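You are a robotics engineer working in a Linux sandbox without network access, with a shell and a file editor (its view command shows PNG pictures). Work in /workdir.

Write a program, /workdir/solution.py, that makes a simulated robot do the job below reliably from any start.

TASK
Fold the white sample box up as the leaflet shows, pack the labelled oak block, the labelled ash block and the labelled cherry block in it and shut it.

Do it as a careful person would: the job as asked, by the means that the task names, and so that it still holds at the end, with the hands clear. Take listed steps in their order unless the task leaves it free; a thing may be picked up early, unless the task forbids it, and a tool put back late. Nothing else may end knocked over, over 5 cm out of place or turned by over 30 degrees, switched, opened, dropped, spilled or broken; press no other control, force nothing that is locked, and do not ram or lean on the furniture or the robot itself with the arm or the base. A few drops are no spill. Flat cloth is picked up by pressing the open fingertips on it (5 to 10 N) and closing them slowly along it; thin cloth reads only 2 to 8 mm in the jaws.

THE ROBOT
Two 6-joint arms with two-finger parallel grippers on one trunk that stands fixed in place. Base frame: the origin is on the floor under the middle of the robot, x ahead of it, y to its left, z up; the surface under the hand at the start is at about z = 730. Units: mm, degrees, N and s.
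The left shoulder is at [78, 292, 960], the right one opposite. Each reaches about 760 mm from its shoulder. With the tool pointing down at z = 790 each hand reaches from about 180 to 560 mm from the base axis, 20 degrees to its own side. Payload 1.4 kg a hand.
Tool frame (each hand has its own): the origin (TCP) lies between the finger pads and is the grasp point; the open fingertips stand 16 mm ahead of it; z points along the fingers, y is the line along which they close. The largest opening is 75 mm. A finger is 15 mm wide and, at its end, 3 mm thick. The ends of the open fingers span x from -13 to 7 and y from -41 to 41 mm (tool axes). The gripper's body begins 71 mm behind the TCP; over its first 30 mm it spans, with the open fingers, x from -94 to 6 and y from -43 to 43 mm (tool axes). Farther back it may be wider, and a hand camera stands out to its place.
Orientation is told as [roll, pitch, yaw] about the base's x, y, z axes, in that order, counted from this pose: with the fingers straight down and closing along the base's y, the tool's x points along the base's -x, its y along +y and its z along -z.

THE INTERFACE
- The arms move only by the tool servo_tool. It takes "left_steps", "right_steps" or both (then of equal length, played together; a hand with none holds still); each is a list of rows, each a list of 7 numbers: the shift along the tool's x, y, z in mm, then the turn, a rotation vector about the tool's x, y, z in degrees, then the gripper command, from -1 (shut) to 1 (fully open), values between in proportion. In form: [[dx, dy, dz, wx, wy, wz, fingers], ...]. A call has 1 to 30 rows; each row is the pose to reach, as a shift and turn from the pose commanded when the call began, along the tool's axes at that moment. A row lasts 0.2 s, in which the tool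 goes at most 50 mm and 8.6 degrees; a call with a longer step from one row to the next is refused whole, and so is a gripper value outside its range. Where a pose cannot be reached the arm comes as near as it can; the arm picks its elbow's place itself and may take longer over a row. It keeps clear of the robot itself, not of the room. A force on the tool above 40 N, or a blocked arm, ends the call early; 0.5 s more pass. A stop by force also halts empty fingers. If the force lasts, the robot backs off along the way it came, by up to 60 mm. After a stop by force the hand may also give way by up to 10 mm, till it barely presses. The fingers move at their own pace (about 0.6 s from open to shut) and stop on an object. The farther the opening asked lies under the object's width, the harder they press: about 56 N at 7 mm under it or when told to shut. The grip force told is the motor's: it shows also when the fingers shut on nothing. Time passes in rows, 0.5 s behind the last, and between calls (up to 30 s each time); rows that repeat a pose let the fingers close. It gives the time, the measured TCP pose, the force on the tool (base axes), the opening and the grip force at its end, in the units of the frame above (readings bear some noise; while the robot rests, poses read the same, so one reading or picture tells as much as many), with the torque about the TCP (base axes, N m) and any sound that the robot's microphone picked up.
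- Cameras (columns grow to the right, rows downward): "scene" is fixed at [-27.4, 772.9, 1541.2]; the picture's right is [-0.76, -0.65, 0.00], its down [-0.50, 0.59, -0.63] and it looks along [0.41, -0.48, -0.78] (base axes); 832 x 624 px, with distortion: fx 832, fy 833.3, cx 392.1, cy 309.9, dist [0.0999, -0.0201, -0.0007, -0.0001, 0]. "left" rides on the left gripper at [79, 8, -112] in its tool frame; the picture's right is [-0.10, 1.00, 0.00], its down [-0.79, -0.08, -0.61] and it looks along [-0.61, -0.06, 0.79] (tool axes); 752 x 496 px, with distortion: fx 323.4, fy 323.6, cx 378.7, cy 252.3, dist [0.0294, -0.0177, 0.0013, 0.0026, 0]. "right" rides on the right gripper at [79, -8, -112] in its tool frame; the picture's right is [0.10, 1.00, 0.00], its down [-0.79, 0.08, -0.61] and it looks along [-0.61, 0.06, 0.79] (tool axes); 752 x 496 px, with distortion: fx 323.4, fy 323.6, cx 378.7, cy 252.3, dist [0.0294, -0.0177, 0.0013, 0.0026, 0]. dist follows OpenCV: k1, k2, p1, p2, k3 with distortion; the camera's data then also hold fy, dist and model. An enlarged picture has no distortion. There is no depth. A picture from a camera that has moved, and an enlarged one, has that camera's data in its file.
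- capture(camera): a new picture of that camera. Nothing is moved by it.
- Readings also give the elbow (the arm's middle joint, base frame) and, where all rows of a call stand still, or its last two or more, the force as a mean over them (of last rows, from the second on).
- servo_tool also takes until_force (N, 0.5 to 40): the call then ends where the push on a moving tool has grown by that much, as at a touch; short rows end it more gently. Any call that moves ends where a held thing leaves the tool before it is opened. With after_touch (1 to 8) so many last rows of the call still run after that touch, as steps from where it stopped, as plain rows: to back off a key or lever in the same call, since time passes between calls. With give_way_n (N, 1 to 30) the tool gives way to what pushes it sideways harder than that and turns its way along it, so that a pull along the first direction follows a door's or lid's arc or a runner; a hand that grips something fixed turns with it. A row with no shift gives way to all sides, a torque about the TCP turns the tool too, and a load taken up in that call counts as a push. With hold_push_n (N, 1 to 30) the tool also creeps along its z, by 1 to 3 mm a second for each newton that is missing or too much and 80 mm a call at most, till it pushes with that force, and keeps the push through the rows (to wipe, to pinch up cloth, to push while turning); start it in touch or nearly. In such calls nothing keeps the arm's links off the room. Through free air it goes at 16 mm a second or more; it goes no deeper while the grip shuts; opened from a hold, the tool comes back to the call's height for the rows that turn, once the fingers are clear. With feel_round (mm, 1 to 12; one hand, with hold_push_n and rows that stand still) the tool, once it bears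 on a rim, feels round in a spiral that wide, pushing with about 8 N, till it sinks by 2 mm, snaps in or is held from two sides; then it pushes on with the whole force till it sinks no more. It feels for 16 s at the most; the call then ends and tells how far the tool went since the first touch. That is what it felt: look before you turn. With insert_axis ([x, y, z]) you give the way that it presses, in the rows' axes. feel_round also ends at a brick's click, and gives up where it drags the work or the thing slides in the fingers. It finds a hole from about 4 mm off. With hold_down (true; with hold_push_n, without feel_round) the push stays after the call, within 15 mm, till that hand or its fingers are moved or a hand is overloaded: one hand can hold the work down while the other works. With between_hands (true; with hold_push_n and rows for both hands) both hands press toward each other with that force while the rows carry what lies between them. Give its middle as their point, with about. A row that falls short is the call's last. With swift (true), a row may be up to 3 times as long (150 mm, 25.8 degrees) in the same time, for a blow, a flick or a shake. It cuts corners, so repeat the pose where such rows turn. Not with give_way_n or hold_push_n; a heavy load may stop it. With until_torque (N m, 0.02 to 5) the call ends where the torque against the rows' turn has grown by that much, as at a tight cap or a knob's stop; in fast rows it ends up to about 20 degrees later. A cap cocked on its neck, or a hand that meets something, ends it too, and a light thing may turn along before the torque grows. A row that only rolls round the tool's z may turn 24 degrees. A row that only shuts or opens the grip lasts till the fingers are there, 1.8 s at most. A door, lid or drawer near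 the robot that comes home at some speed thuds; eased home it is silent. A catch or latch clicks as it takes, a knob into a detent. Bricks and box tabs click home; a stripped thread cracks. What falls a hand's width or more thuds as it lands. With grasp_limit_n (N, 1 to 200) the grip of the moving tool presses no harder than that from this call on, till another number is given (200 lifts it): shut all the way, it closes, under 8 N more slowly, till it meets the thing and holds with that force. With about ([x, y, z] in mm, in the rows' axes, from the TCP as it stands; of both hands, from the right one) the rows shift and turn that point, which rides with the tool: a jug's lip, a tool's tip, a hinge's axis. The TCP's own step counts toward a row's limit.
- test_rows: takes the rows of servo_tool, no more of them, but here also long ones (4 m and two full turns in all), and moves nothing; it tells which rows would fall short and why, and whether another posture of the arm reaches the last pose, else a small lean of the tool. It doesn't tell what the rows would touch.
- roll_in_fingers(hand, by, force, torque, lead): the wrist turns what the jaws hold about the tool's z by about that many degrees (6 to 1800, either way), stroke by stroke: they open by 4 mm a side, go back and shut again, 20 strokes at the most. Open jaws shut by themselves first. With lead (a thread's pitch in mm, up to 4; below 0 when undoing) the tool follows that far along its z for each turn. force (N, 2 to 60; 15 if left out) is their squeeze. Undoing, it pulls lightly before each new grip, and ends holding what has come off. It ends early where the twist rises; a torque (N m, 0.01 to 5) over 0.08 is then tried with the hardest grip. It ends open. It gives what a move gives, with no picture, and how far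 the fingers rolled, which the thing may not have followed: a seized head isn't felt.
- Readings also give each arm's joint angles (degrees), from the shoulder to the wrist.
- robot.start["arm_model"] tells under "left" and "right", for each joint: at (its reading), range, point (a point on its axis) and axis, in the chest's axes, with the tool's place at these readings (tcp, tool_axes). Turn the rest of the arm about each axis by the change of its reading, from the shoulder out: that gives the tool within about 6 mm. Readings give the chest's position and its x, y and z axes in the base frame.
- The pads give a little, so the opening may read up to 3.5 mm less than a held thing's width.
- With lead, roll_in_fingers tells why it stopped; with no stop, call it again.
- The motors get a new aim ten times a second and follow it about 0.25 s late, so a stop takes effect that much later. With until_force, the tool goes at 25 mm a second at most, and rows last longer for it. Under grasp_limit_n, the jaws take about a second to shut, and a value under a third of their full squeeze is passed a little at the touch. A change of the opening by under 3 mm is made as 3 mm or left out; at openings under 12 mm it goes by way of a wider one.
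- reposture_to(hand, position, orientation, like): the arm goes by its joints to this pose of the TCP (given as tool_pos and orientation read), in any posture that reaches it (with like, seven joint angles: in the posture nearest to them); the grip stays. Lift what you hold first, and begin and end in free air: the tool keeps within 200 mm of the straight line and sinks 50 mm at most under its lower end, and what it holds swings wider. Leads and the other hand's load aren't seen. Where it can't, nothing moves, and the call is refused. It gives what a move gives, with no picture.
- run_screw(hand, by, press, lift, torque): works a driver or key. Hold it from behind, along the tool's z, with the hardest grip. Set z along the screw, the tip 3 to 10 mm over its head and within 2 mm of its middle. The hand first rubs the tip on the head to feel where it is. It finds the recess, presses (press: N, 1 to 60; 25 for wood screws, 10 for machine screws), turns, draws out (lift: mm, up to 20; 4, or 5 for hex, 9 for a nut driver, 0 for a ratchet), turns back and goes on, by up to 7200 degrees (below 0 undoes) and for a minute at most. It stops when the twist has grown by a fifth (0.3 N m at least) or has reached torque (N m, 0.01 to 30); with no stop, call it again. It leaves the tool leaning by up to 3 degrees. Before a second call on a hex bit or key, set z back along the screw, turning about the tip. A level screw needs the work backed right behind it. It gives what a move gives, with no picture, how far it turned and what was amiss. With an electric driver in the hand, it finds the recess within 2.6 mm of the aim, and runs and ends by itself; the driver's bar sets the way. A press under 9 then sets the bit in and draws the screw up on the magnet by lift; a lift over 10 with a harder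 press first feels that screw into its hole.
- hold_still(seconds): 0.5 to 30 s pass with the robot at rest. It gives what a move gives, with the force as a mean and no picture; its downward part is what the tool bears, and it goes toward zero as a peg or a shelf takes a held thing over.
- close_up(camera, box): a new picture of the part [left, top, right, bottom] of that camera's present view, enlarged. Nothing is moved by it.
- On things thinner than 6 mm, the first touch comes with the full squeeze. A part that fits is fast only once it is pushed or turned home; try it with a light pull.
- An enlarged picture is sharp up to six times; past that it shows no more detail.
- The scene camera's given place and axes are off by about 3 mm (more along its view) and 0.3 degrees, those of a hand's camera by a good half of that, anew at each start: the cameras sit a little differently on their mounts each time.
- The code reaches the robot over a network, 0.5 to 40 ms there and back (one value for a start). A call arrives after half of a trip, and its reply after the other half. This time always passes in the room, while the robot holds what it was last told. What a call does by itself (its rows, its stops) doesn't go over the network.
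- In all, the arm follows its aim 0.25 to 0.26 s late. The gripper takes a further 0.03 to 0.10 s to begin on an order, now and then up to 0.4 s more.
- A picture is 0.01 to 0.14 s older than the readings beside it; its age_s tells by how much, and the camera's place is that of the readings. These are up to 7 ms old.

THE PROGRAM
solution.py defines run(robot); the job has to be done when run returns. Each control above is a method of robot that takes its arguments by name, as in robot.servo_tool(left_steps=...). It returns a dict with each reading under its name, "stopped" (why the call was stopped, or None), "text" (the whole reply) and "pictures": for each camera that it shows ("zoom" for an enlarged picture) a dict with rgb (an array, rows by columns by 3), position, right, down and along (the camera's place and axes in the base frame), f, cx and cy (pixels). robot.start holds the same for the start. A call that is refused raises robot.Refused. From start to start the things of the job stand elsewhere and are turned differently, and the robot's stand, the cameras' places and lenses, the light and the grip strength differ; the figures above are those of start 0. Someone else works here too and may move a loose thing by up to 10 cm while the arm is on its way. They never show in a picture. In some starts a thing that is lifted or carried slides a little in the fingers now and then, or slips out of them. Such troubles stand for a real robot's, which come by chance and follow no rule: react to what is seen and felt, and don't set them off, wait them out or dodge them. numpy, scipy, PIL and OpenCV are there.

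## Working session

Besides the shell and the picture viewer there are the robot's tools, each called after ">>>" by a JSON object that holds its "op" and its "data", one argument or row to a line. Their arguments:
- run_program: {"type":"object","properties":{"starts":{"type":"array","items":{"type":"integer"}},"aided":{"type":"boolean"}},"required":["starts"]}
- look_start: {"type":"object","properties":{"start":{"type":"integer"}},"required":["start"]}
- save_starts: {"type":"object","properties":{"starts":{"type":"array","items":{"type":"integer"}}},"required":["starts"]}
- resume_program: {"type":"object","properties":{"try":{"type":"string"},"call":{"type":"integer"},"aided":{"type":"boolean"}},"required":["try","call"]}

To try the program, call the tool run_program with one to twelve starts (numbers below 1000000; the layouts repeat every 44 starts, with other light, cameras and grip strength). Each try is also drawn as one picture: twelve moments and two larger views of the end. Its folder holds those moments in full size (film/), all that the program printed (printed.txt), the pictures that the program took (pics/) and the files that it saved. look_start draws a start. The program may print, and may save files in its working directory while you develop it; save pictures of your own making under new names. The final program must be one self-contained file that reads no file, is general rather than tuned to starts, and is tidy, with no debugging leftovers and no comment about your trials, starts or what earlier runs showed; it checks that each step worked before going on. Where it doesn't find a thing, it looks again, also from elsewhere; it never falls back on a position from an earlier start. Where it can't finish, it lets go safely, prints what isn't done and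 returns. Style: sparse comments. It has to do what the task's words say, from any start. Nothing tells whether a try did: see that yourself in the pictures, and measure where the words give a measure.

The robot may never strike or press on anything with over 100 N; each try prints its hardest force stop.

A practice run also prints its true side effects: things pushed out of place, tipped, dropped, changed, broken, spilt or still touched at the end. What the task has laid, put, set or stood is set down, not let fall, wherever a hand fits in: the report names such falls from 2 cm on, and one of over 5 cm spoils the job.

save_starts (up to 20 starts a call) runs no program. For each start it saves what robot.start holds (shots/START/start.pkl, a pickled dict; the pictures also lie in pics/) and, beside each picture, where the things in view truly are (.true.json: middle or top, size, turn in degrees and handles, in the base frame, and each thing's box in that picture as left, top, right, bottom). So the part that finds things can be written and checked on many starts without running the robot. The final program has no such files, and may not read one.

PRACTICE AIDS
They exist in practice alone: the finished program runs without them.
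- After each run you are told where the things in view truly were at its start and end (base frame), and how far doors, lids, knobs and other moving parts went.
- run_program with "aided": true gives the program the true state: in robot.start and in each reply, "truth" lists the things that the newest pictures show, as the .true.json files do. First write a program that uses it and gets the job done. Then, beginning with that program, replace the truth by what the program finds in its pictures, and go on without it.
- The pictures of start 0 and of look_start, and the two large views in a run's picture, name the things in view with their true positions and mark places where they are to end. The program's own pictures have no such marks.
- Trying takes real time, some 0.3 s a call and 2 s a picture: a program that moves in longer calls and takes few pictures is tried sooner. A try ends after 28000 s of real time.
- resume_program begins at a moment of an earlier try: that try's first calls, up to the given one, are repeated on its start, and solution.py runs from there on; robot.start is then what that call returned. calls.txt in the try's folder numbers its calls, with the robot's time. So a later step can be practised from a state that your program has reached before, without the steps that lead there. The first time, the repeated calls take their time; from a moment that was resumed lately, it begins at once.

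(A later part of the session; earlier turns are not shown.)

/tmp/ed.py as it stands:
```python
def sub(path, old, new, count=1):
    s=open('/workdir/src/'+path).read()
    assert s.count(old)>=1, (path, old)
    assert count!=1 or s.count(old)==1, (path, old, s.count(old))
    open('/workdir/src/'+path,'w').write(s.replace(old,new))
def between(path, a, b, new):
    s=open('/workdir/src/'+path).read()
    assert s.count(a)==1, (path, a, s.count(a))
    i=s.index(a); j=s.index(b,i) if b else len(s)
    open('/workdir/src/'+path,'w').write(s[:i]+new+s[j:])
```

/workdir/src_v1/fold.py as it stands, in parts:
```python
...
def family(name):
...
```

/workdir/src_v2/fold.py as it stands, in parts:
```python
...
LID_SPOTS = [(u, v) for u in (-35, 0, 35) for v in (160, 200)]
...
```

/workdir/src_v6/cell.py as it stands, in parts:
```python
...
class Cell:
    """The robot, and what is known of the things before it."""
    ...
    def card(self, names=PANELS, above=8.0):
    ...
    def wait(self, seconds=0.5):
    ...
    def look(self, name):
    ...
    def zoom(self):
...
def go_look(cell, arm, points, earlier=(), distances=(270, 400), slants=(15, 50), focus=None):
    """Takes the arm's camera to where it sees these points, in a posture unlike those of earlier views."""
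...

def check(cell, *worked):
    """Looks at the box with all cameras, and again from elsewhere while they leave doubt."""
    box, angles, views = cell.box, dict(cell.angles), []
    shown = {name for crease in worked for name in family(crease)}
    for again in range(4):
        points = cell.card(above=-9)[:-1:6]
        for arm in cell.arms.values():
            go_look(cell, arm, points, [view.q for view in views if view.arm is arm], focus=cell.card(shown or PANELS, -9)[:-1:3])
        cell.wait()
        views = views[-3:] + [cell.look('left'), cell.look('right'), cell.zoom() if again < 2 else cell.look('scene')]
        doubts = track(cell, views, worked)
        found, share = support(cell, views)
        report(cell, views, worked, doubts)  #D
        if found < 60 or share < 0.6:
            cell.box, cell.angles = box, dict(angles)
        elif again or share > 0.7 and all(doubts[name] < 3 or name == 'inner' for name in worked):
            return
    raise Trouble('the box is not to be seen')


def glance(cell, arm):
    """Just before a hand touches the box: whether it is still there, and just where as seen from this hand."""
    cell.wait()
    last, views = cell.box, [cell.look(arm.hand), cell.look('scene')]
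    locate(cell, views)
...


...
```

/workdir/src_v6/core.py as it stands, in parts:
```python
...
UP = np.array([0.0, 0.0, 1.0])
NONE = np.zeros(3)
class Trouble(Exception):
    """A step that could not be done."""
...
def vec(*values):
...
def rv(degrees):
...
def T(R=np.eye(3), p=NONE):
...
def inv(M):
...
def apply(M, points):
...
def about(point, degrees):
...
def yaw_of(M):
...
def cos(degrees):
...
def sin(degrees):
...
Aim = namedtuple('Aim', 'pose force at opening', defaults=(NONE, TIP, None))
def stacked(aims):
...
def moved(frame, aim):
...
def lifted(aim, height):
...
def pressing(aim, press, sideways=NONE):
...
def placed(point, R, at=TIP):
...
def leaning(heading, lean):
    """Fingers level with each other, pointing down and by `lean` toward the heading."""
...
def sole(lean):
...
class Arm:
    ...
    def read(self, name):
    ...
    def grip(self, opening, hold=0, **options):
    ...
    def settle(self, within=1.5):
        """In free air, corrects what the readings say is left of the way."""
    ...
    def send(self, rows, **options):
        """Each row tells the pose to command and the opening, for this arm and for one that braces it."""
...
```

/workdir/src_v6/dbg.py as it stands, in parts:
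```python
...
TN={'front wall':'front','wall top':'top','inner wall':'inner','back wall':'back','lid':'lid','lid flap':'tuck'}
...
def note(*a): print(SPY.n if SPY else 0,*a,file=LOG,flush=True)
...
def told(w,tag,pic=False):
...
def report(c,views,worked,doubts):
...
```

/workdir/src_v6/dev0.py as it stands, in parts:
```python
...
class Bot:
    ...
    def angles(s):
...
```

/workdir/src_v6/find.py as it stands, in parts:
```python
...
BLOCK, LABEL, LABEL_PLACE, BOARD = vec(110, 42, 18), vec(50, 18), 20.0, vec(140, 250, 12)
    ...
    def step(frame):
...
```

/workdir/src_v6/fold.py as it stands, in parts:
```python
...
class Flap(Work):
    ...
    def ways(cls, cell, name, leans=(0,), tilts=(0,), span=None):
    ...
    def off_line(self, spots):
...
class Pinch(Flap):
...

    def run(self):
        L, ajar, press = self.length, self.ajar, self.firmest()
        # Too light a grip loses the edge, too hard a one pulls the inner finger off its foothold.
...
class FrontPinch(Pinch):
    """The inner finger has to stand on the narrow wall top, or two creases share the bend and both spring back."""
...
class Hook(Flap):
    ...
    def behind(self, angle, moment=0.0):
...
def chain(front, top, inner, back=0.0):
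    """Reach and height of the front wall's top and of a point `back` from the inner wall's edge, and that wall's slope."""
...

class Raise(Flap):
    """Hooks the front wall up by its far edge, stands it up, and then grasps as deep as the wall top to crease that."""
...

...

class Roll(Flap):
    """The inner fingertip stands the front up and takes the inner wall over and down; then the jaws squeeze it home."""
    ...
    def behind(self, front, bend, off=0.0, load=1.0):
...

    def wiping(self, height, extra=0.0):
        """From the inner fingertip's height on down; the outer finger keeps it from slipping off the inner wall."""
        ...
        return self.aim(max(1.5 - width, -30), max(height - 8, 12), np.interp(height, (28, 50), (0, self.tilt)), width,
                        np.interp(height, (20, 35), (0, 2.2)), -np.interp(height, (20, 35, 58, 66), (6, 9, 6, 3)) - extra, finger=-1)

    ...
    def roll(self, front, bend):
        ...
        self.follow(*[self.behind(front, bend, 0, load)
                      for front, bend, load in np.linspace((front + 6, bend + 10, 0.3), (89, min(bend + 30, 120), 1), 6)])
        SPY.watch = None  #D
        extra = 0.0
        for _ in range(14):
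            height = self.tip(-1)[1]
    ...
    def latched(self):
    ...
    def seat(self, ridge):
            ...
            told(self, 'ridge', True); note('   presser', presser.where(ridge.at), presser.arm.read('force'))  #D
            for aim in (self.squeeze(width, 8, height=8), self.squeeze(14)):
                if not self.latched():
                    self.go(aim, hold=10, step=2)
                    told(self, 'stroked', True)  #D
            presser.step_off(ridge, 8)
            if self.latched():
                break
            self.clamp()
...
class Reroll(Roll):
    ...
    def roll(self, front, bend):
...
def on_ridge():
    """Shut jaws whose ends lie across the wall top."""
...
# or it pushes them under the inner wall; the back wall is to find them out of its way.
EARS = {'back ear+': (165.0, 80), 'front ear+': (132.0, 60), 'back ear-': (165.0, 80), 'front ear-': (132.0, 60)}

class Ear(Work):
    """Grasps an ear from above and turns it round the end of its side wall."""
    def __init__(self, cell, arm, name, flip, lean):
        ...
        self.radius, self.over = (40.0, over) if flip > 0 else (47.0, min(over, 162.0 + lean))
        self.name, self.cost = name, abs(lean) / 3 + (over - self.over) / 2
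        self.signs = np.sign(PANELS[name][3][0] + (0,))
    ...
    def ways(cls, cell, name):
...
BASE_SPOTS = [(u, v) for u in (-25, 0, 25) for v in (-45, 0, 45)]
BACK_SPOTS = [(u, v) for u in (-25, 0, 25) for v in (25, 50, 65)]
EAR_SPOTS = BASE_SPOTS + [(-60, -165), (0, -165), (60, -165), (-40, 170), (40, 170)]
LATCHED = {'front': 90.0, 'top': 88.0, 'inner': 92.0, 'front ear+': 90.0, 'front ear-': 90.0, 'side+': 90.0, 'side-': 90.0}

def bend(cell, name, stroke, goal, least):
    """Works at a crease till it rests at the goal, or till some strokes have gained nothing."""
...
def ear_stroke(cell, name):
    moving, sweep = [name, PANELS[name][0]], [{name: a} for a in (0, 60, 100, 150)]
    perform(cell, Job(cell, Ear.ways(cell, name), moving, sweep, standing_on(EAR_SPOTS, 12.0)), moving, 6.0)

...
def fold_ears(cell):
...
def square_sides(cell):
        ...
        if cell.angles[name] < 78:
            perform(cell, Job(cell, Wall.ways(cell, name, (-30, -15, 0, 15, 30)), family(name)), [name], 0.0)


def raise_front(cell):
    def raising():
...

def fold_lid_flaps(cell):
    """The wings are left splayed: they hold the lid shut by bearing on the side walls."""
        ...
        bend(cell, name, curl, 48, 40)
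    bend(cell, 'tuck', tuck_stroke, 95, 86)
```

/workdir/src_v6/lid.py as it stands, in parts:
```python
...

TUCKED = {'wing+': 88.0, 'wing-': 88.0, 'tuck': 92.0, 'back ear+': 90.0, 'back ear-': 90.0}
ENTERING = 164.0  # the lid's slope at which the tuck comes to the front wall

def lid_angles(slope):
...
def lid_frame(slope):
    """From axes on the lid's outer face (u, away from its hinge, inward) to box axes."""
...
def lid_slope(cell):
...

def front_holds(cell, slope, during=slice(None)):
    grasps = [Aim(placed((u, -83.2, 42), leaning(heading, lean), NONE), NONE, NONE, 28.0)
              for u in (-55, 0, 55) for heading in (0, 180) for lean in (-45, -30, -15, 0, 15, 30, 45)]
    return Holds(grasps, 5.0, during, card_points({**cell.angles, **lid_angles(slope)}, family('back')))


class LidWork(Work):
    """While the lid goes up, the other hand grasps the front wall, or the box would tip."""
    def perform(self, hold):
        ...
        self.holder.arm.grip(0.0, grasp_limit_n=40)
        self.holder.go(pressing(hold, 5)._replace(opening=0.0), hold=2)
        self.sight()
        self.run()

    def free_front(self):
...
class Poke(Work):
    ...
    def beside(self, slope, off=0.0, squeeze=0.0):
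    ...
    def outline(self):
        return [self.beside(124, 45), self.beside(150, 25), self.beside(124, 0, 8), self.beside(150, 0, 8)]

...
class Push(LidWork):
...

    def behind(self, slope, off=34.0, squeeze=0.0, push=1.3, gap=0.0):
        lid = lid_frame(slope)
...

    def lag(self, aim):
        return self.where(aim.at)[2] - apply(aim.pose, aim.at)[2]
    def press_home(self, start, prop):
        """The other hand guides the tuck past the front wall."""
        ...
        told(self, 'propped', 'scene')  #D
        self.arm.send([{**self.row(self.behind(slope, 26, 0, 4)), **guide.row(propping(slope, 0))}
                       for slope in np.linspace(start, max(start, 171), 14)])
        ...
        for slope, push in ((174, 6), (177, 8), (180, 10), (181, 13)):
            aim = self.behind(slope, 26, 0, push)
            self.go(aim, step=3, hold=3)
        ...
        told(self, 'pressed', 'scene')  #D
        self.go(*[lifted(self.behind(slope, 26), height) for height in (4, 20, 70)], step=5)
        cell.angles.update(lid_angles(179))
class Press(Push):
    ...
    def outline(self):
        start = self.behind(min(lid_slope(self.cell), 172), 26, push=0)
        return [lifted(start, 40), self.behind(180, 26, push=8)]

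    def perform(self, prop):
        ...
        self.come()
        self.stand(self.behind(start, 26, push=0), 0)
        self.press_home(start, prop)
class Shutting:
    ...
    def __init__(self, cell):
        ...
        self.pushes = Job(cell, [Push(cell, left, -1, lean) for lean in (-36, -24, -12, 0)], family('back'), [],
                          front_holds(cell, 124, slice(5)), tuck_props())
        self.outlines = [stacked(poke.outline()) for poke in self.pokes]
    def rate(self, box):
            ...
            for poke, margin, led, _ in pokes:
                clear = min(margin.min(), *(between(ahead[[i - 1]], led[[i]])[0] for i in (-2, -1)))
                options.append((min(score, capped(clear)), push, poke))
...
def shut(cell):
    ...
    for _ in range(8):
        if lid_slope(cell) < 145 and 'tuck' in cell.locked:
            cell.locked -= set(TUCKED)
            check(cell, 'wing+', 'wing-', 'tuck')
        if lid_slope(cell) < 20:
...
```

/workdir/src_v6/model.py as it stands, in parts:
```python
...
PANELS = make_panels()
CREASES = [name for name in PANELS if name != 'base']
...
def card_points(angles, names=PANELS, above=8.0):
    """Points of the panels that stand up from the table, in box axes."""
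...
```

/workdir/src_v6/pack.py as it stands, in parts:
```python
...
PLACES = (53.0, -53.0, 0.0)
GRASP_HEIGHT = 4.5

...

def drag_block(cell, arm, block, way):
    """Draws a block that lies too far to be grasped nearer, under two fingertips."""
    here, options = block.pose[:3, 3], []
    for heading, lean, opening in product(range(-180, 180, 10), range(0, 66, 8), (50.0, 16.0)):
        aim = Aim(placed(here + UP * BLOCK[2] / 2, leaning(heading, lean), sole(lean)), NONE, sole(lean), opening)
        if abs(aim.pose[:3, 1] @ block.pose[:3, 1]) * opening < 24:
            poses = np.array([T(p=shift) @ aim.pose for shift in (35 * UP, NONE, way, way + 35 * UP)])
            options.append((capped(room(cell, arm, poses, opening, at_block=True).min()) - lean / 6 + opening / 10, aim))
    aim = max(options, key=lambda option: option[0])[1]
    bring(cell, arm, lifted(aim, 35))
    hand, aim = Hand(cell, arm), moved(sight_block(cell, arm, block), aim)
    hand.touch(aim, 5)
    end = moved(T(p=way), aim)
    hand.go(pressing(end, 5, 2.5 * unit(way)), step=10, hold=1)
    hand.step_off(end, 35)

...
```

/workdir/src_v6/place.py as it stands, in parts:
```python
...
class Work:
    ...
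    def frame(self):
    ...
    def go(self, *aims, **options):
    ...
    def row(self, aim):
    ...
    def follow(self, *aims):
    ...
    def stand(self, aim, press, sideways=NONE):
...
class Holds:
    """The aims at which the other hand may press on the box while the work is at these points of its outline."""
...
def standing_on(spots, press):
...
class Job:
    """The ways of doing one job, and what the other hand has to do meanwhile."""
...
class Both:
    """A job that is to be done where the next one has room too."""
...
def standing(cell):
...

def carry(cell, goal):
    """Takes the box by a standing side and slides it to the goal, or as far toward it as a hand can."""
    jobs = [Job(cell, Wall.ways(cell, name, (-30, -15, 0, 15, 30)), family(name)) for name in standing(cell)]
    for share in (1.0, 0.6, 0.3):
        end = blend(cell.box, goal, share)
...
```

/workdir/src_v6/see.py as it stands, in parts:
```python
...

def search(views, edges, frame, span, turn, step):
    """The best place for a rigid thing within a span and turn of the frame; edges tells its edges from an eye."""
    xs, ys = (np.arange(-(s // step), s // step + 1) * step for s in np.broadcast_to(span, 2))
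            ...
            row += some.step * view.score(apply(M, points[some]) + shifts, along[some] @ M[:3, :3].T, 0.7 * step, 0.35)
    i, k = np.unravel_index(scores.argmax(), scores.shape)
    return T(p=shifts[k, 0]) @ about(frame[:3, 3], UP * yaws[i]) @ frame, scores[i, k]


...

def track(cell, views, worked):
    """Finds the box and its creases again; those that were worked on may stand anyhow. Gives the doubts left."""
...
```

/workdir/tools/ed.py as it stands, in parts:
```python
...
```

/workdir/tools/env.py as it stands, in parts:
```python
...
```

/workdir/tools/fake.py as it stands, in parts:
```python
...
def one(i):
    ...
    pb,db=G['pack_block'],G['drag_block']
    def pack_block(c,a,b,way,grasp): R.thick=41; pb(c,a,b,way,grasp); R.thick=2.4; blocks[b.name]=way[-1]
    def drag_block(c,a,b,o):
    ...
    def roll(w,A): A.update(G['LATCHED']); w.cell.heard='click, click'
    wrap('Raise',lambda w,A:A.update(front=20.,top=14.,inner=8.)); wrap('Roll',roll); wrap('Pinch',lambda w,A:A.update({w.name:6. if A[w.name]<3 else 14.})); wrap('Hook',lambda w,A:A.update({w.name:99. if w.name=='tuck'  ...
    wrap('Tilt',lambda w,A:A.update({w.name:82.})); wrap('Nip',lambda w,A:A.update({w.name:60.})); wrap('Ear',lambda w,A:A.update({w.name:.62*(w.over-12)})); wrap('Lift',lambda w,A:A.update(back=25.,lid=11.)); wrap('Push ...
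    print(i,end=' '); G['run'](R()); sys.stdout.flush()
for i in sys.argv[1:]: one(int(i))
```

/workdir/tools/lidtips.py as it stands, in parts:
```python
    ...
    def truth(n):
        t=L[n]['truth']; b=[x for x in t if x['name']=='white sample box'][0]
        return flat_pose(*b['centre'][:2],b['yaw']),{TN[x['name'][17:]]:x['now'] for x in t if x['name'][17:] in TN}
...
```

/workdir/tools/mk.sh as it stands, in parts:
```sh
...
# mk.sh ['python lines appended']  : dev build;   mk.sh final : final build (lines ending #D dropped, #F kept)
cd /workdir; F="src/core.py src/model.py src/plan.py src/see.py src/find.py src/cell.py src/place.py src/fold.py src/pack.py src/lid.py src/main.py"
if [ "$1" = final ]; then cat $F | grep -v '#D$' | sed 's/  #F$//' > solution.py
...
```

```bash
cd /workdir; cat > /tmp/e1.py <<'E'
exec(open('/workdir/tools/ed.py').read())
# ears
sub('fold.py',"EARS = {'back ear+': (165.0, 80), 'front ear+': (132.0, 60), 'back ear-': (165.0, 80), 'front ear-': (132.0, 60)}",
    "EARS = {'back ear+': (165.0, 85), 'front ear+': (132.0, 60), 'back ear-': (165.0, 85), 'front ear-': (132.0, 60)}")
sub('fold.py',"self.name, self.cost = name, abs(lean) / 3 + (over - self.over) / 2","self.name, self.cost = name, abs(lean) / 3 + (over - self.over) ** 2 / 7")
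sub('fold.py',"EAR_SPOTS = BASE_SPOTS + [(-60, -165), (0, -165), (60, -165), (-40, 170), (40, 170)]\n",
    "FRONT_SPOTS, LID_SPOTS = [(-60, -165), (0, -165), (60, -165)], [(-40, 170), (40, 170)]\n")
sub('fold.py',"    perform(cell, Job(cell, Ear.ways(cell, name), moving, sweep, standing_on(EAR_SPOTS, 12.0)), moving, 6.0)",
"""    spots = BASE_SPOTS + LID_SPOTS + ([] if cell.locked else FRONT_SPOTS)
    perform(cell, Job(cell, Ear.ways(cell, name), moving, sweep, standing_on(spots, 12.0)), moving, 6.0)""")
sub('fold.py',"perform(cell, Job(cell, Wall.ways(cell, name, (-30, -15, 0, 15, 30)), family(name)), [name], 0.0)",
    "perform(cell, gripping(cell, name), [name], 6.0)")
sub('place.py',"""def carry(cell, goal):
    \"\"\"Takes the box by a standing side and slides it to the goal, or as far toward it as a hand can.\"\"\"
    jobs = [Job(cell, Wall.ways(cell, name, (-30, -15, 0, 15, 30)), family(name)) for name in standing(cell)]
""","""def gripping(cell, name):
    return Job(cell, Wall.ways(cell, name, (-30, -15, 0, 15, 30)), [name])


def carry(cell, goal):
    \"\"\"Takes the box by a standing side and slides it to the goal, or as far toward it as a hand can.\"\"\"
    jobs = [gripping(cell, name) for name in standing(cell)]
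""")
sub('fold.py',"    bend(cell, 'tuck', tuck_stroke, 95, 86)","""    bend(cell, 'tuck', tuck_stroke, 95, 86)
    if min(cell.angles['back ear+'], cell.angles['back ear-']) < 82:
        fold_ears(cell)""")

# raise and crease
between('fold.py',"class Raise(Flap):","class Roll(Flap):",'''class Front(Flap):
    """Jaws on the faces of the inner wall, with the front wall following."""

    def grasped(self, front, top, depth, opening=0.0, load=0.0):
        _, tip, slope = chain(front, top, 0, depth)
        return self.aim(*tip, 90 - slope, max(opening, 3), load * sin(front), load * cos(front))._replace(opening=opening)

    def strain(self, spots):
        return self.off_line(spots) / 25

    def rest(self):
        return vec(*(max(0, self.cell.angles[name]) for name in family('front')))

    def clasp(self):
        self.arm.grip(0.0, hold=2, grasp_limit_n=50)
        told(self, 'grasp', True)  #D
        if self.arm.read('opening') < 1.2:
            raise Trouble('the front wall is not in the jaws')

    def release(self, aim, way):
        loose = aim._replace(opening=34.0)
        self.go(aim, loose, loose, loose._replace(pose=backed(loose.pose, way)), grasp_limit_n=200)


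class Raise(Front):
    """Hooks the front wall up by its far edge, grasps that, and stands the wall up."""
    DEPTH = 9.0
    # The three creases' angles, the push and the jaws' opening while the edge rides on the outer pad.
    WAY = (0, 3, 8, 6, 30), (1, 6, 11, 6, 30), (5, 9, 16, 5.5, 30), (12, 12, 21, 4.5, 22), (22, 14, 25, 3.7, 14)

    def riding(self, front, top, inner, push=0.0, width=30.0, gap=0.0):
        _, edge, slope = chain(front, top, inner)
        tip = edge - np.clip(chain(*self.rest())[1][1], 6, 15) * vec(sin(self.tilt), cos(self.tilt))
        lift = np.clip(min(200, 12 * slope) - push * edge[1], 0, 200) / edge[0] * (push > 0)
        return self.aim(tip[0] + gap, max(tip[1], 0), self.tilt, width, push, lift)

    def outline(self):
        start = self.riding(*self.rest(), gap=11)
        return [lifted(start, 40), start, self.riding(22, 14, 26, 4), self.grasped(48, 28, self.DEPTH, 34),
                self.grasped(82, 14, self.DEPTH, 0, 3)]

    def run(self):
        rest = self.rest()
        start = self.riding(*rest, gap=11)
        press = 3.0 * (apply(start.pose, start.at)[2] < 2)
        (self.touch if press else self.stand)(start, 2 * press)
        self.go(pressing(self.riding(*rest), press, -2 * self.out), pressing(self.riding(*rest), press, -5.5 * self.out), step=4)
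        told(self, 'edge')  #D
        way = [(np.maximum(rest, step[:3]), *step[3:]) for step in self.WAY if sum(step[:3]) > rest.sum() - 8]
        self.go(*[self.riding(*state, push, width) for state, push, width in way or [(rest, 3.7, 14)]], step=8)
        told(self, 'up', True)  #D
        self.clasp()
        self.go(self.grasped(48, 28, self.DEPTH, 0, 3), step=8, hold=2)
        told(self, 'lifted', True)  #D
        self.follow(*[self.grasped(*state, self.DEPTH, 0, 2.5) for state in np.linspace((57, 24), (82, 14), 4)])
        self.cell.wait(3)
        told(self, 'stood', True)  #D
        self.release(self.grasped(52, 18, self.DEPTH), 40)


class Crease(Front):
    """Grasps the inner wall as deep as the wall top, and bends both over there."""
    DEPTH, RADIUS = 52.5, 47.0

    def astride(self, back=0.0):
        front, top, inner = self.rest()
        end, edge, _ = chain(front, top, inner)
        slope = np.clip(front + 0.6 * (top + inner), 62, 92)
        along, across = vec(cos(slope), sin(slope)), vec(sin(slope), -cos(slope))
        span = (edge - end) @ across
        return self.aim(*(end + across * span / 2 + along * (back - 1)), 90 - slope, min(abs(span) + 28, 70), finger=0)

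    def outline(self):
        return [self.astride(72), self.astride(), self.grasped(84, 6, self.DEPTH, 14, 4.5),
                pressing(self.grasped(28, 74, self.DEPTH), 4)]

    def radius(self):
        """How far the fingertips are from the front wall's foot."""
        return np.linalg.norm(np.subtract(self.tip(0), (0, 1.5)))

    def run(self):
        self.go(self.astride(62), ease=True)
        self.arm.settle()
        self.go(self.astride(), step=10, ease=True)
        self.arm.settle()
        told(self, 'astride', True)  #D
        self.clasp()
        if self.radius() > self.RADIUS + 3.5:
            deeper = self.astride(self.RADIUS - self.radius())._replace(opening=20.0)
            self.arm.grip(20.0, hold=1)
            self.go(deeper, step=2, hold=1)
            self.clasp()
        front, top, inner = self.rest()
        states = np.linspace((front, np.clip(0.6 * (top + inner), 62 - front, 92 - front)), (84, 6), 6)
        self.follow(*[self.grasped(*state, self.DEPTH, 0, load) for state, load in zip(states[1:], (1.5, 3, 4, 4, 4))])
        self.cell.wait(2)
        told(self, 'stood r%.1f' % self.radius(), True)  #D
        # A light grip lets the fingertips give way where they reach beyond the crease.
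        self.go(self.grasped(70, 16, self.DEPTH + 2), hold=3, grasp_limit_n=17)
        told(self, 'deep r%.1f' % self.radius(), True)  #D
        self.go(*[pressing(self.grasped(*state, self.DEPTH + 4), press) for *state, press in np.linspace((60, 28, 2), (28, 74, 4), 8)],
                hold=14)
        told(self, 'bent', True)  #D
        self.release(self.grasped(44, 42, self.DEPTH + 4), 70)


''')
between('fold.py',"def raise_front(cell):","def fold_lid_flaps(cell):",'''def stand_front(cell):
    """Raises the front wall till it stays ajar, and creases its top."""
    def raising():
        return Job(cell, Raise.ways(cell, 'front', leans, (14,)), moving, [{'front': 35, 'top': 16, 'inner': 30}], holds)
    moving, leans, holds = family('front'), (0, -10, 10), standing_on(BACK_SPOTS, 14.0)
    for count in range(10):
        if cell.angles['front'] > 24:
            creasing = Job(cell, Crease.ways(cell, 'front', leans), moving, [{'front': 80, 'top': 6, 'inner': 10}], holds)
            if perform(cell, creasing, ['front', 'inner']) and cell.angles['front'] > 18:
                return
        else:
            if sum(cell.angles[name] for name in moving) < 10 + 4 * min(count, 4):
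                perform(cell, Both(Job(cell, FrontPinch.ways(cell, 'inner', tilts=(33,)), moving), raising()), ['inner'], 8.0)
            perform(cell, raising(), ['front', 'inner'])
            if cell.angles['front'] > 24:
                continue
        cell.failures[cell.chosen] += 1
    raise Trouble('the front wall keeps springing back')


def raise_front(cell):
    cell.failures.clear()
    stand_front(cell)


def roll_front(cell):
    cell.failures.clear()
    cell.heard = ''
    for again in range(6):
        stuck = cell.angles['front'] > 75
        if stuck:
            cell.angles.update(top=50.0, inner=110.0)
        else:
            if again:
                stand_front(cell)
            square_sides(cell)
        works = (Reroll if stuck else Roll).ways(cell, 'front', (0, -10, 10, -20, 20), (12,), 40)
        perform(cell, Job(cell, works, family('front') + ['front ear+', 'front ear-'], [{'front': 85, 'top': 30, 'inner': 60}],
                          standing_on(BACK_SPOTS, 16.0), on_ridge()), ['front', 'inner'])
        if abs(cell.angles['front'] - 90) < 7 and cell.heard.count('click') > 1:
            cell.angles.update(LATCHED)
            cell.locked.update(LATCHED)
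            return
        cell.failures[cell.chosen] += 1
    raise Trouble('the tabs stay out of their slots')


''')
# roll
sub('fold.py',"    def wiping(self, height, extra=0.0):","    def wiping(self, height, extra=0.0, push=1.2):")
sub('fold.py',"np.interp(height, (20, 35), (0, 2.2)), -np.interp","np.interp(height, (20, 35), (0, push)), -np.interp")
between('fold.py',"        extra = 0.0\n        for _ in range(14):","    def run(self):\n        self.roll(",'''        extra, push = 0.0, 1.2
        for _ in range(18):
            height = self.tip(-1)[1]
            if height < 19:
                break
            self.go(self.wiping(height, extra, push), step=4)
            told(self, 'wipe %d' % extra, True)  #D
            if self.tip(-1)[1] < height - 3:
                extra /= 2
            elif extra < 7.5 - 3 * min(push, 0):
                extra += 3
            else:
                # Pressed hard on the sides, the front wall levers its ears in under the inner wall.
                self.go(self.wiping(height + 8, -3, -1.5), step=4, hold=2)
                told(self, 'eased', True)  #D
                extra, push = 3.0, max(push - 1.4, -1.0)

''')
sub('fold.py',"(89, min(bend + 30, 120), 1), 6)])","(87, min(bend + 30, 120), 1), 6)])")
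sub('fold.py',"""            for aim in (self.squeeze(width, 8, height=8), self.squeeze(14)):
                if not self.latched():
                    self.go(aim, hold=10, step=2)
                    told(self, 'stroked', True)  #D
""","""            if not self.latched():
                self.go(self.squeeze(width, 8, height=8), hold=10, step=2)
                told(self, 'stroked', True)  #D
            self.go(self.squeeze(14), hold=10, step=2)
            told(self, 'loosed', True)  #D
""")

# lid
between('lid.py',"def front_holds(","class LidWork",'''def front_holds(cell, slope, during=slice(None)):
    grasps = [Aim(placed((u, -83.2, 42), leaning(heading, lean), NONE), NONE, NONE, 28.0)
              for u in (-55, -25, 0, 25, 55) for heading in (0, 180) for lean in (-24, -12, 0, 15, 30, 45)]
    return Holds(grasps, 5.0, during, card_points({**cell.angles, **lid_angles(slope)}, family('back') + ['side+', 'side-']))


''')
sub('lid.py',"""        self.holder.go(pressing(hold, 5)._replace(opening=0.0), hold=2)
""","""        self.holder.go(pressing(hold, 5)._replace(opening=0.0), hold=2)
        if not 5 < self.holder.arm.read('opening') < 15:
            raise Trouble('the front wall is not in the jaws')
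""")
sub('lid.py',"ENTERING = 164.0  # the lid's slope at which the tuck comes to the front wall",
    "# The lid's slopes at which the wings are folded in, are inside the walls, and the tuck comes to the front wall.\nFOLDING, INSIDE, ENTERING = 116, 154, 164")
sub('lid.py',"TUCKED = {'wing+': 88.0, 'wing-': 88.0, 'tuck': 92.0, 'back ear+': 90.0, 'back ear-': 90.0}","TUCKED = {'wing+': 88.0, 'wing-': 88.0, 'back ear+': 90.0, 'back ear-': 90.0}")
sub('lid.py',"[self.beside(124, 45), self.beside(150, 25), self.beside(124, 0, 8), self.beside(150, 0, 8)]","[self.beside(FOLDING, 45), self.beside(150, 25), self.beside(FOLDING, 0, 8), self.beside(150, 0, 8)]")
between('lid.py',"    def behind(self, slope, off=34.0","    def lag(self, aim):",'''    def behind(self, slope, off=34.0, squeeze=0.0, push=1.3, gap=0.0, tilt=TILT):
        lid = lid_frame(slope)
        along, inward = lid[:3, 1], lid[:3, 2]
        lean = np.interp(slope, (40, 110), (-24, self.lean))
        R = rv(along * self.side * np.interp(slope, (68, FOLDING), (0, -tilt))) @ rv((lean, 0, 0)) @ leaning(90, 0)
        at = vec(7, -self.side * np.sign(R[0, 1]) * self.WIDTH / 2, 16)
        corner = apply(lid, (self.side * (14 + off), 163.5, 0))
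        depth = np.interp(slope, (20, FOLDING), (40, 52))
        tip = corner + depth * (R[:, 2] if slope < 90 + lean else -along) + vec(0, gap, 0)
        return Aim(placed(tip, R, at), push * inward - vec(self.side * squeeze, 0, 0), at, self.WIDTH)

    def atop(self, slope, push):
        """With the outer finger clear above the side wall."""
        return self.behind(slope, 12, 0, push, tilt=-6)

    def first_slope(self):
        return float(np.clip(lid_slope(self.cell) - 10, 18, 100))

    def outline(self):
        first = self.first_slope()
        start = self.behind(first, gap=22, push=0)
        return [lifted(start, 60), start, *(self.behind(max(first, slope)) for slope in (60, 95, FOLDING)),
                self.behind(FOLDING, 0, 8, 0), self.behind(150, 0, 8, 0), self.atop(INSIDE, 1), self.atop(180, 5)]

    def perform(self, hold, prop):
        super().perform(hold)
        self.press_home(INSIDE, prop)

    def together(self, *steps):
        """Both hands go through (slope, this hand's distance, the other's distance, squeeze, tilt) in step."""
        self.arm.send([{**self.row(self.behind(slope, own, squeeze, tilt=tilt)), **self.poke.row(self.poke.beside(slope, other, squeeze))}
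                       for slope, own, other, squeeze, tilt in steps])

    def run(self):
        cell, poke, first, tilt = self.cell, self.poke, self.first_slope(), self.TILT
        self.go(self.behind(first, gap=22, push=0), step=12)
        self.go(*[self.behind(slope, push=min(1.3, slope / 40)) for slope in np.arange(FOLDING, first, -4.8)[::-1]], step=25)
        told(self, 'over', 'scene')  #D
        self.free_front()
        cell.angles.update(lid_angles(FOLDING))
        poke.arm.opening = poke.WIDTH
        travel(cell, poke.arm, cell.box @ poke.outline()[0].pose)
        poke.arm.settle()
        poke.go(poke.beside(FOLDING, 30), step=8)
        self.together(*[(FOLDING, max(0, 34 - 5 * i), max(0, 30 - 4.4 * i), np.clip(1.3 * (i - 2), 0, 8), tilt) for i in range(1, 13)])
        told(self, 'squeezed', 'scene')  #D
        self.together(*[(slope, 0, 0, 8, tilt) for slope in range(FOLDING + 2, INSIDE + 1, 2)])
        told(self, 'inside', 'scene')  #D
        self.together(*[(INSIDE, off, off, squeeze, tilt) for off, squeeze in ((0, 6), (2, 4), (5, 2), (9, 0))],
                      *[(INSIDE, 12, off, 0, turn) for off, turn in np.linspace((14, tilt - 3), (26, -6), 7)])
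        told(self, 'loose', 'scene')  #D
        poke.go(moved(T(p=vec(0, -90, 30)), poke.beside(INSIDE, 45)))

''')
sub('lid.py',"{**self.row(self.behind(slope, 26, 0, 4)), **guide","{**self.row(self.atop(slope, 4)), **guide")
sub('lid.py',"aim = self.behind(slope, 26, 0, push)","aim = self.atop(slope, push)")
sub('lid.py',"lifted(self.behind(slope, 26), height)","lifted(self.atop(slope, 0), height)")
sub('lid.py',"""        start = self.behind(min(lid_slope(self.cell), 172), 26, push=0)
        return [lifted(start, 40), self.behind(180, 26, push=8)]""","""        return [lifted(self.atop(min(lid_slope(self.cell), 172), 0), 40), self.atop(180, 8)]""")
sub('lid.py',"self.stand(self.behind(start, 26, push=0), 0)","self.stand(self.atop(start, 0), 0)")
sub('lid.py',"front_holds(cell, 124, slice(5))","front_holds(cell, FOLDING, slice(5))")
sub('lid.py',"*(between(ahead[[i - 1]], led[[i]])[0] for i in (-2, -1))","*(between(ahead[[i - 2]], led[[i]])[0] for i in (-2, -1))")
sub('lid.py',"""        if lid_slope(cell) < 145 and 'tuck' in cell.locked:
            cell.locked -= set(TUCKED)
            check(cell, 'wing+', 'wing-', 'tuck')""","""        if lid_slope(cell) < 145 and 'wing+' in cell.locked:
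            cell.locked -= set(TUCKED)
            check(cell, 'wing+', 'wing-', 'tuck')""")

# blocks
sub('pack.py',"GRASP_HEIGHT = 4.5","GRASP_HEIGHT = 2.5")
between('pack.py',"def drag_block(","    bring(cell, arm, lifted(aim, 35))",'''def drag_block(cell, arm, block, way):
    """Draws a block that lies too far to be grasped nearer, under two fingertips; they slip if they lean far."""
    options = []
    for u, v, heading, lean, opening in product((-32, -16, 0, 16, 32), (-9, 0, 9), range(-180, 180, 15), range(0, 61, 5), (50.0, 16.0)):
        if np.all(np.abs((u, v)) + np.abs((sin(heading), cos(heading))) * opening / 2 < (47, 13)):
            pose = block.pose @ placed((u, v, BLOCK[2] / 2), leaning(heading, lean), sole(lean))
            merit = opening / 10 - lean / 6 - 1.5 * max(0, lean - 38) - abs(u) / 16 - abs(v) / 5
            options.append((merit, Aim(pose, NONE, sole(lean), opening)))
    merits, aims = zip(*options)
    stack = stacked(aims)
    margin = np.min([room(cell, arm, T(p=shift) @ stack.pose, stack.opening, at_block=True)
                     for shift in (35 * UP, NONE, way, way + 35 * UP)], 0)
    aim = aims[np.argmax(merits + np.minimum(margin, 12) + 4 * np.minimum(margin, 3))]
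    note('   drag', aim.pose[:3, 2], aim.opening, apply(inv(block.pose) @ aim.pose, aim.at))  #D
''')
E
python3 /tmp/e1.py && sed -i "s/wrap('Raise',lambda w,A:A.update(front=20.,top=14.,inner=8.));/wrap('Raise',lambda w,A:A.update(front=42.,top=3.,inner=14.)); wrap('Crease',lambda w,A:A.update(front=38.,top=28.,inner=13.));/" tools/fake.py && sed -i "s/def pack_block(c,a,b,way,grasp): R.thick=41/def pack_block(c,a,b,way,grasp): R.thick=41/; s/^    print(i,end=' ')/    lp=G['LidWork'].perform\n    def lperf(w,h): R.thick=9; lp(w,h)\n    G['LidWork'].perform=lperf\n    print(i,end=' ')/" tools/fake.py && tools/mk.sh && cat tools/blockset.py | head -30; sed -n 75,90p src/plan.py
```

```text
# offline: rebuilds the views in which blocks were looked for: exec(...); for run,p,cell,view,truth in block_views('085')
import glob,json,types
exec(open('/workdir/tools/env.py').read())
from PIL import Image
def block_views(RUN,most=99):
    for d in sorted(glob.glob(f'/workdir/runs/{RUN}_start*')):
        L=pickle.load(open(d+'/log.pkl','rb')); st=pickle.load(open(d+'/ck.pkl','rb'))['start']
        fs=sorted((f for f in glob.glob(d+'/pics/*.png') if not f.split('/')[-1].startswith('000')),key=lambda f:int(f.split('/')[-1].split('_')[0]))
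        ps=sorted({int(m) for m in re.findall(r'blocks p(\d+)',open(d+'/log.txt').read())})[:most]
        c=Cell(types.SimpleNamespace(start=st)); last=None; blocks={}
        for r in L:
            if 'left_opening' in r and not r['kind'].startswith(('capture','close')): last=r
            if r['kind'].startswith(('capture','close')):
                for t in r.get('truth') or []:
                    if 'block' in t['name']: blocks[t['name'][9:-6]]=t
            if r['kind']=='capture right' and r['pic'] in ps:
                c.reply=last; c.mount_errors=r['mount']
                for h,a in c.arms.items(): a.offset=r['arms'][h]['offset']
                f=fs[r['pic']-1]; P=json.load(open(f[:-3]+'json')); P['rgb']=np.array(Image.open(f).convert('RGB'))
                yield d.split('/')[-1],r['pic'],c,View(c,'right',P),dict(blocks)
    led = arm.kin.pose(q + arm.kin.torques(q, aims.force, aims.at) / STIFFNESS)
    centres = balls(arm, led, aims.opening)
    margin = np.min([room(cell, arm, aims.pose, aims.opening), 4 * arm.kin.inverse(led)[1] + 4, body_room(arm, centres)], 0)
    return margin, centres, np.linalg.norm(led[:, :3, 3] - aims.pose[:, :3, 3], axis=1)


def backed(pose, distance):
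    return pose @ T(p=-UP * distance)


def raised(pose, height):
    return T(p=UP * max(0.0, TABLE + height - apply(pose, TIP)[2])) @ pose


def way_room(cell, arm, stops, others):
    """The least room on a way that goes by the joints from stop to stop."""
```

```bash
cd /workdir; cat > tools/checkset.py <<'E'
# offline: rebuilds the views of checks: exec(...); for p,cell,views,truth in check_views('089_start8',[pics])
import glob,json,types
exec(open('/workdir/tools/env.py').read())
from PIL import Image
def check_views(run,ps):
    d='/workdir/runs/'+run; L=pickle.load(open(d+'/log.pkl','rb')); st=pickle.load(open(d+'/ck.pkl','rb'))['start']
    fs=sorted((f for f in glob.glob(d+'/pics/*.png') if not f.split('/')[-1].startswith('000')),key=lambda f:int(f.split('/')[-1].split('_')[0]))
    c=Cell(types.SimpleNamespace(start=st)); last=None; ang={}; box=None
    def pic(n):
        f=fs[n-1]; P=json.load(open(f[:-3]+'json')); P['rgb']=np.array(Image.open(f).convert('RGB')); return P
    for r in L:
        if 'left_opening' in r and not r['kind'].startswith(('capture','close')): last=r
        if r['kind'].startswith(('capture','close')):
            for t in r.get('truth') or []:
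                n=t['name'].replace('white sample box ','')
                if n in TN: ang[TN[n]]=t['now']
                if n=='white sample box': box=t
            if r['pic'] in ps:
                c.reply=last; c.mount_errors={k:v.copy() for k,v in r['mount'].items()}; c.box=r['box'].copy(); c.angles=dict(r['angles'])
                for h,a in c.arms.items(): a.offset=r['arms'][h]['offset'].copy()
                n=r['pic']; yield n,c,[View(c,'left',pic(n-2)),View(c,'right',pic(n-1)),View(c,'scene',pic(n))],(box,dict(ang))
E
for s in 8 41 5 16; do echo == $s; grep -E '^[0-9]+ (check|DO (Lift|Push|Press)|TROUBLE)' runs/089_start$s/log.txt | tail -9 | cut -c1-190; done; echo; grep -h -E '^[0-9]+ check' runs/089_start*/log.txt | awk '{print $7}' | sort -n | awk '{a[NR]=$1} END{print NR, a[1],a[5],a[10],a[15],a[20],a[30],a[50],a[int(NR/2)]}'
```

```text
== 8
859 check p246 t1475 sup 687 0.85 err [10.2 -7.8 -1.4]  |  
891 check p253 t1519 sup 681 0.84 err [10.1 -7.8 -1.4]  |  
926 check p261 t1576 sup 618 0.81 err [10.  -8.9 -1.5]  |  
970 check p272 t1643 sup 675 0.79 err [10.1 -8.1 -1.3]  |  
979 DO Lift  left [1.0, 8.0] score 14 hold [ 55.  -83.2] [ 0.7 -0.  -0.7] -5.0 at [359. 152. -17.]
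1006 check p283 t1704 sup 285 0.40 err [38.8 -5.2 -1.2] back~27.9+-2.2 lid~2.4+-2.8 | back=30 lid=-1 wing+=59 box(319, 110, -2, 0) BAD be+:-6/91 wing+:104/59 be-:114/94 wing-:-0/56
1012 check p286 t1725 sup 286 0.22 err [ 25.2   2.6 -10.1] back~0.1+-1.2 lid~55.1+-1.5 |  BAD back:0/30 lid:55/-1 be+:96/91 be-:-68/94 wing-:11/56
1018 check p289 t1743 sup 520 0.42 err [ 40.  -11.7  -1.6] back~24.3+-1.5 lid~4.9+-1.9 |  BAD back:24/30 lid:5/-1 tuck:107/101 wing+:106/59 wing-:-11/56
1024 check p292 t1769 sup 444 0.45 err [ 38.4 -10.4  -0.9] back~28.9+-1.9 lid~-0.2+-2.5 |  BAD be+:4/91 wing+:102/59 be-:86/94 wing-:5/56
== 41
913 check p268 t1512 sup 653 0.83 err [-6.2 -7.4 -1.6]  |  
943 check p275 t1558 sup 678 0.83 err [-6.5 -8.4 -1.8]  |  
946 DO Lift  left [-1.0, 8.0] score 13 hold [ 55.  -83.2] [ 0.  0. -1.] -5.0 at [419.  78. -18.]
974 check p284 t1609 sup 660 0.78 err [-5.8 -7.7 -0.8] back~29.5+-0.9 lid~-1.9+-1.2 | back=29 wing-=55 top=92 lid=-1 box(424, 82, -16, 0) 
974 DO Push  left [-1.0, -24.0] score 23 hold [ 55.  -83.2] [ 0.3  0.  -1. ] -5.0 hold [ 45.  -69.4] [ 0.   0.6 -0.8] -1.0 at [418.  74. -17.]
1020 check p298 t1686 sup 315 0.55 err [ 3.5 -9.4 -1.4] back~89.9+-1.2 lid~75.4+-1.1 |  BAD tuck:92/102
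1026 check p301 t1698 sup 625 0.50 err [ 5.2 -9.9 -1.4] back~92.8+-0.8 lid~73.1+-0.7 |  BAD tuck:92/102
1032 check p304 t1709 sup 530 0.42 err [  9.  -10.9  -1.4] back~89.4+-0.9 lid~75.0+-0.7 |  BAD tuck:92/102
1038 check p307 t1724 sup 517 0.44 err [ 10.7 -11.2  -1.4] back~88.9+-1.0 lid~75.5+-0.8 |  BAD tuck:92/102
== 5
1262 check p384 t2063 sup 466 0.82 err [-1.7  2.7 -0.2] back~101.8+-0.8 lid~76.9+-0.8 |  BAD back:102/7 lid:77/60 wing+:88/26 wing-:88/33
1267 check p387 t2074 sup 444 0.61 err [-1.7  2.8 -0.1] back~5.0+-0.9 lid~63.2+-0.7 |  BAD wing+:88/26 wing-:88/33
1273 check p390 t2088 sup 1080 0.67 err [-2.   2.9 -0.2] back~4.8+-0.4 lid~62.3+-0.4 |  BAD wing+:88/26 wing-:88/33
1277 check p393 t2092 sup 734 0.90 err [-2.4  3.1 -0.4] wing+~26.5+-0.9 wing-~36.0+-0.9 tuck~94.6+-0.6 |  
1277 DO Push  left [-1.0, -12.0] score 9 hold [ 55.  -83.2] [ 0.3  0.  -1. ] -5.0 hold [ 45.  -69.4] [-0.3  0.6 -0.8] -1.0 at [379.  98. -18.]
1324 check p407 t2171 sup 220 0.30 err [-25.6 -74.4   0.9] back~90.2+-3.7 lid~87.6+-3.8 | back=4 lid=39 tuck=82 box(382, 172, -17, 0) BAD back:90/4 lid:88/39 tuck:92/82 wing+:88/26 wing-:88/
1330 check p410 t2182 sup 416 0.30 err [-20.9 -58.4   0.3] back~89.4+-2.1 lid~89.2+-2.1 |  BAD back:89/4 lid:89/40 tuck:92/82 wing+:88/26 wing-:88/33
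1336 check p413 t2198 sup 184 0.20 err [17.4 -4.2  1. ] back~101.1+-1.1 lid~92.5+-3.8 |  BAD back:101/4 lid:93/40 tuck:92/82 wing+:88/26 wing-:88/33
1343 check p416 t2216 sup 357 0.34 err [29.4 -7.5  0.6] back~13.8+-1.4 lid~33.4+-3.4 |  BAD back:14/4 lid:33/40 tuck:92/82 wing+:88/26 wing-:88/33
== 16
1380 DO Push  left [-1.0, -12.0] score -1 hold [ 55.  -83.2] [ 0.  0. -1.] -5.0 hold [ 45.  -69.4] [-0.3  0.6 -0.8] -1.0 at [365. 102. -20.]
1428 check p431 t2346 sup 446 0.65 err [-8.6  4.6  1.2] back~6.4+-0.6 lid~74.3+-0.6 |  BAD tuck:92/98 be+:90/78 wing+:88/27 wing-:88/37
1434 check p434 t2356 sup 922 0.65 err [-8.7  4.5  1.2] back~5.7+-0.4 lid~75.0+-0.5 |  BAD tuck:92/98 be+:90/78 wing+:88/27 wing-:88/37
1438 check p437 t2363 sup 556 0.80 err [-7.9  5.2  0.7] wing+~26.1+-2.5 wing-~38.1+-1.0 tuck~99.9+-0.9 |  
1458 check p442 t2400 sup 590 0.85 err [-9.5  5.7  0.3] side+~90.0+-0.0 side-~93.0+-0.0 | lid=72 box(386, 197, -9, 0) 
1478 check p447 t2430 sup 588 0.83 err [-8.9  6.1  1.2] side+~93.0+-0.0 side-~93.0+-0.0 |  
1478 DO Push  left [-1.0, 0.0] score -3 hold [ 55.  -83.2] [ 0.5  0.  -0.9] -5.0 hold [ 45.  -69.4] [ 0.   0.6 -0.8] -1.0 at [376. 202.  -9.]
1496 TROUBLE a pose is out of reach
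1506 check p456 t2472 sup 618 0.88 err [-8.8  6.5  1.2] back~8.8+-0.7 lid~74.1+-0.7 |  

529 0.17 0.30 0.42 0.55 0.61 0.67 0.79 0.87
```

```bash
cd /workdir; cat > /tmp/e2.py <<'E'
exec(open('/workdir/tools/ed.py').read())
sub('see.py','''def search(views, edges, frame, span, turn, step):
    """The best place for a rigid thing within a span and turn of the frame; edges tells its edges from an eye."""''',
'''def places(views, edges, frame, span, turn, step):
    """The places for a rigid thing within a span and turn of the frame, the best first; edges tells its edges from an eye."""''')
sub('see.py','''    i, k = np.unravel_index(scores.argmax(), scores.shape)
    return T(p=shifts[k, 0]) @ about(frame[:3, 3], UP * yaws[i]) @ frame, scores[i, k]
''','''    while True:
        i, k = np.unravel_index(scores.argmax(), scores.shape)
        yield T(p=shifts[k, 0]) @ about(frame[:3, 3], UP * yaws[i]) @ frame, scores[i, k]
        scores[np.ix_(np.abs(yaws - yaws[i]) < 0.7 * step, np.abs(shifts - shifts[k]).max((1, 2)) < 1.5 * step)] = -np.inf


def search(*arguments):
    return next(places(*arguments))
''')
between('see.py',"def track(cell, views, worked):",None,'''Fit = namedtuple('Fit', 'merit share box angles doubts')


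def fit_creases(cell, views, worked):
    """Finds the creases of a box whose place is about known; those that were worked on may stand anyhow."""
    loose = set(worked)
    for _ in range(2):
        for name in ('side+', 'side-', 'front', 'back'):
            cell.angles = dict(scan(cell, views, cell.angles, name, loose))
        leeway = {name: 10.0 if name in loose | {'top'} else 3.0 for name in CREASES if name not in cell.locked}
        doubts = refine(cell, views, (3, 2, 1.5), leeway)
        amiss = {name for name in set(leeway) - {'top'} for found, share in [support(cell, views, [name])]
                 if share < 0.5 and found > 8 * share + 1e-3}
        if amiss <= loose:
            break
        loose |= amiss
    found, share = support(cell, views)
    return Fit(found * (1 - 0.45 / max(share, 0.01)), share * (found > 60), cell.box, cell.angles, doubts)


def track(cell, views, worked):
    """Finds the box and its creases again; tries other places for it while the views don't bear the fit out."""
    box, angles = cell.box, dict(cell.angles)
    still = [name for name in NAMES if not any(name in family(crease) for crease in worked)]
    locate(cell, views, still)
    best = fit_creases(cell, views, worked)
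    for names, span, turn, step in ((NAMES, 30, 9, 5), (NAMES, 130, 40, 10), (still, 130, 40, 10)):
        guess = {**angles, **{name: best.angles[name] for name in worked}}
        options = places(views, lambda eye: box_edges(box, guess, eye, names), box, span, turn, step)
        for _ in range(3):
            if best.share > 0.72:
                break
            for view in views:
                view.slip[:] = 0
                view.locate()
            cell.box, cell.angles = next(options)[0], dict(guess)
            cell.box = search(views, lambda eye: box_edges(cell.box, guess, eye, names), cell.box, step, 0.3 * step, 2.5)[0]
            refine(cell, views, (3, 2), {}, names=names)
            best = max(best, fit_creases(cell, views, worked), key=lambda fit: fit.merit)
    cell.box, cell.angles = best.box, dict(best.angles)
    return best
''')
between('cell.py',"def check(cell, *worked):","def glance(cell, arm):",'''def check(cell, *worked):
    """Looks at the box with all cameras, and again from elsewhere while they leave doubt."""
    box, angles, views, fits = cell.box, dict(cell.angles), [], []
    shown = {name for crease in worked for name in family(crease)}
    for again in range(4):
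        points = cell.card(above=-9)[:-1:6]
        for arm in cell.arms.values():
            go_look(cell, arm, points, [view.q for view in views if view.arm is arm], focus=cell.card(shown or PANELS, -9)[:-1:3])
        cell.wait()
        views = views[-3:] + [cell.look('left'), cell.look('right'), cell.zoom() if again < 2 else cell.look('scene')]
        fit = track(cell, views, worked)
        report(cell, views, worked, fit.doubts)  #D
        if fit.share > 0.6 and again or fit.share > 0.7 and all(fit.doubts[name] < 3 or name == 'inner' for name in worked):
            return
        if fit.share < 0.6:
            cell.box, cell.angles = box, dict(angles)
        fits.append(fit)
    fit = max(fits, key=lambda fit: fit.share)
    if fit.share < 0.45:
        raise Trouble('the box is not to be seen')
    cell.box, cell.angles = fit.box, fit.angles


''')
E
python3 /tmp/e2.py; grep -n "fits" src/*.py | head; tools/mk.sh; cat > /tmp/t.py <<'E'
exec(open('/workdir/tools/checkset.py').read())
for run,ps,lock in (('089_start8',[283,286,289,292],0),('089_start41',[298,301,304,307],1),('089_start5',[384,407,410,413,416],1)):
    for n,c,views,(box,ang) in check_views(run,ps):
        c.locked=set(LATCHED)|(set(TUCKED) if lock else set()); t=time.time()
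        f=track(c,views,('back','lid'))
        print(run,n,'share %.2f'%f.share,np.r_[c.box[:2,3]-box['centre'][:2],yaw_of(c.box)-box['yaw']],{k:(round(c.angles[k]),round(ang[k])) for k in CREASES if abs(c.angles[k]-ang[k])>5 and k not in('top','inner')},'%.1fs'%(time.time()-t))
E
python3 /tmp/t.py
```

```text
src/cell.py:84:    box, angles, views, fits = cell.box, dict(cell.angles), [], []
src/cell.py:98:        fits.append(fit)
src/cell.py:99:    fit = max(fits, key=lambda fit: fit.share)
src/place.py:185:def fits(cell, box, points):
src/place.py:202:        margin = fits(cell, box, points)
src/place.py:205:        if min(fits(cell, blend(cell.box, box, share), points) for share in (0.33, 0.67)) < min(6, fits(cell, cell.box, points) - 3):
src/see.py:146:    def misfits(self, edges, slack):
src/see.py:222:            error, pull, weight, scale = view.misfits(edges, slack)
089_start8 283 share 0.77 [ 9.1 -6.7 -1.4] {} 7.4s
089_start8 286 share 0.80 [ 9.1 -7.  -1.7] {} 33.7s
089_start8 289 share 0.71 [  8.7 -10.4  -1.5] {} 38.7s
089_start8 292 share 0.82 [ 9.6 -6.1 -1.7] {} 13.6s
089_start41 298 share 0.87 [-5.4 -7.7 -1.2] {'tuck': (93, 102)} 4.0s
089_start41 301 share 0.81 [-4.6 -4.6 -1.2] {'back': (96, 90), 'lid': (69, 75), 'tuck': (93, 102)} 4.0s
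089_start41 304 share 0.74 [-2.2 -7.9 -1.5] {'tuck': (92, 102)} 2.7s
089_start41 307 share 0.91 [-4.9 -8.3 -1.2] {'tuck': (93, 102)} 4.1s
089_start5 384 share 0.82 [-1.7  2.7 -0.2] {'back': (102, 7), 'lid': (77, 60), 'wing+': (88, 26), 'wing-': (88, 33)} 2.1s
089_start5 407 share 0.79 [-2.8  1.9  0.6] {'back': (100, 4), 'lid': (78, 39), 'tuck': (92, 82), 'wing+': (88, 26), 'wing-': (88, 33)} 11.0s
089_start5 410 share 0.73 [-2.4  2.   0.4] {'back': (100, 4), 'lid': (79, 40), 'tuck': (92, 82), 'wing+': (88, 26), 'wing-': (88, 33)} 12.8s
089_start5 413 share 0.78 [-3.   1.7  0.5] {'back': (99, 4), 'lid': (80, 40), 'tuck': (92, 82), 'wing+': (88, 26), 'wing-': (88, 33)} 13.1s
089_start5 416 share 0.84 [-1.8  2.7  0.4] {'back': (101, 4), 'lid': (78, 40), 'tuck': (92, 82), 'wing+': (88, 26), 'wing-': (88, 33)} 13.1s
```

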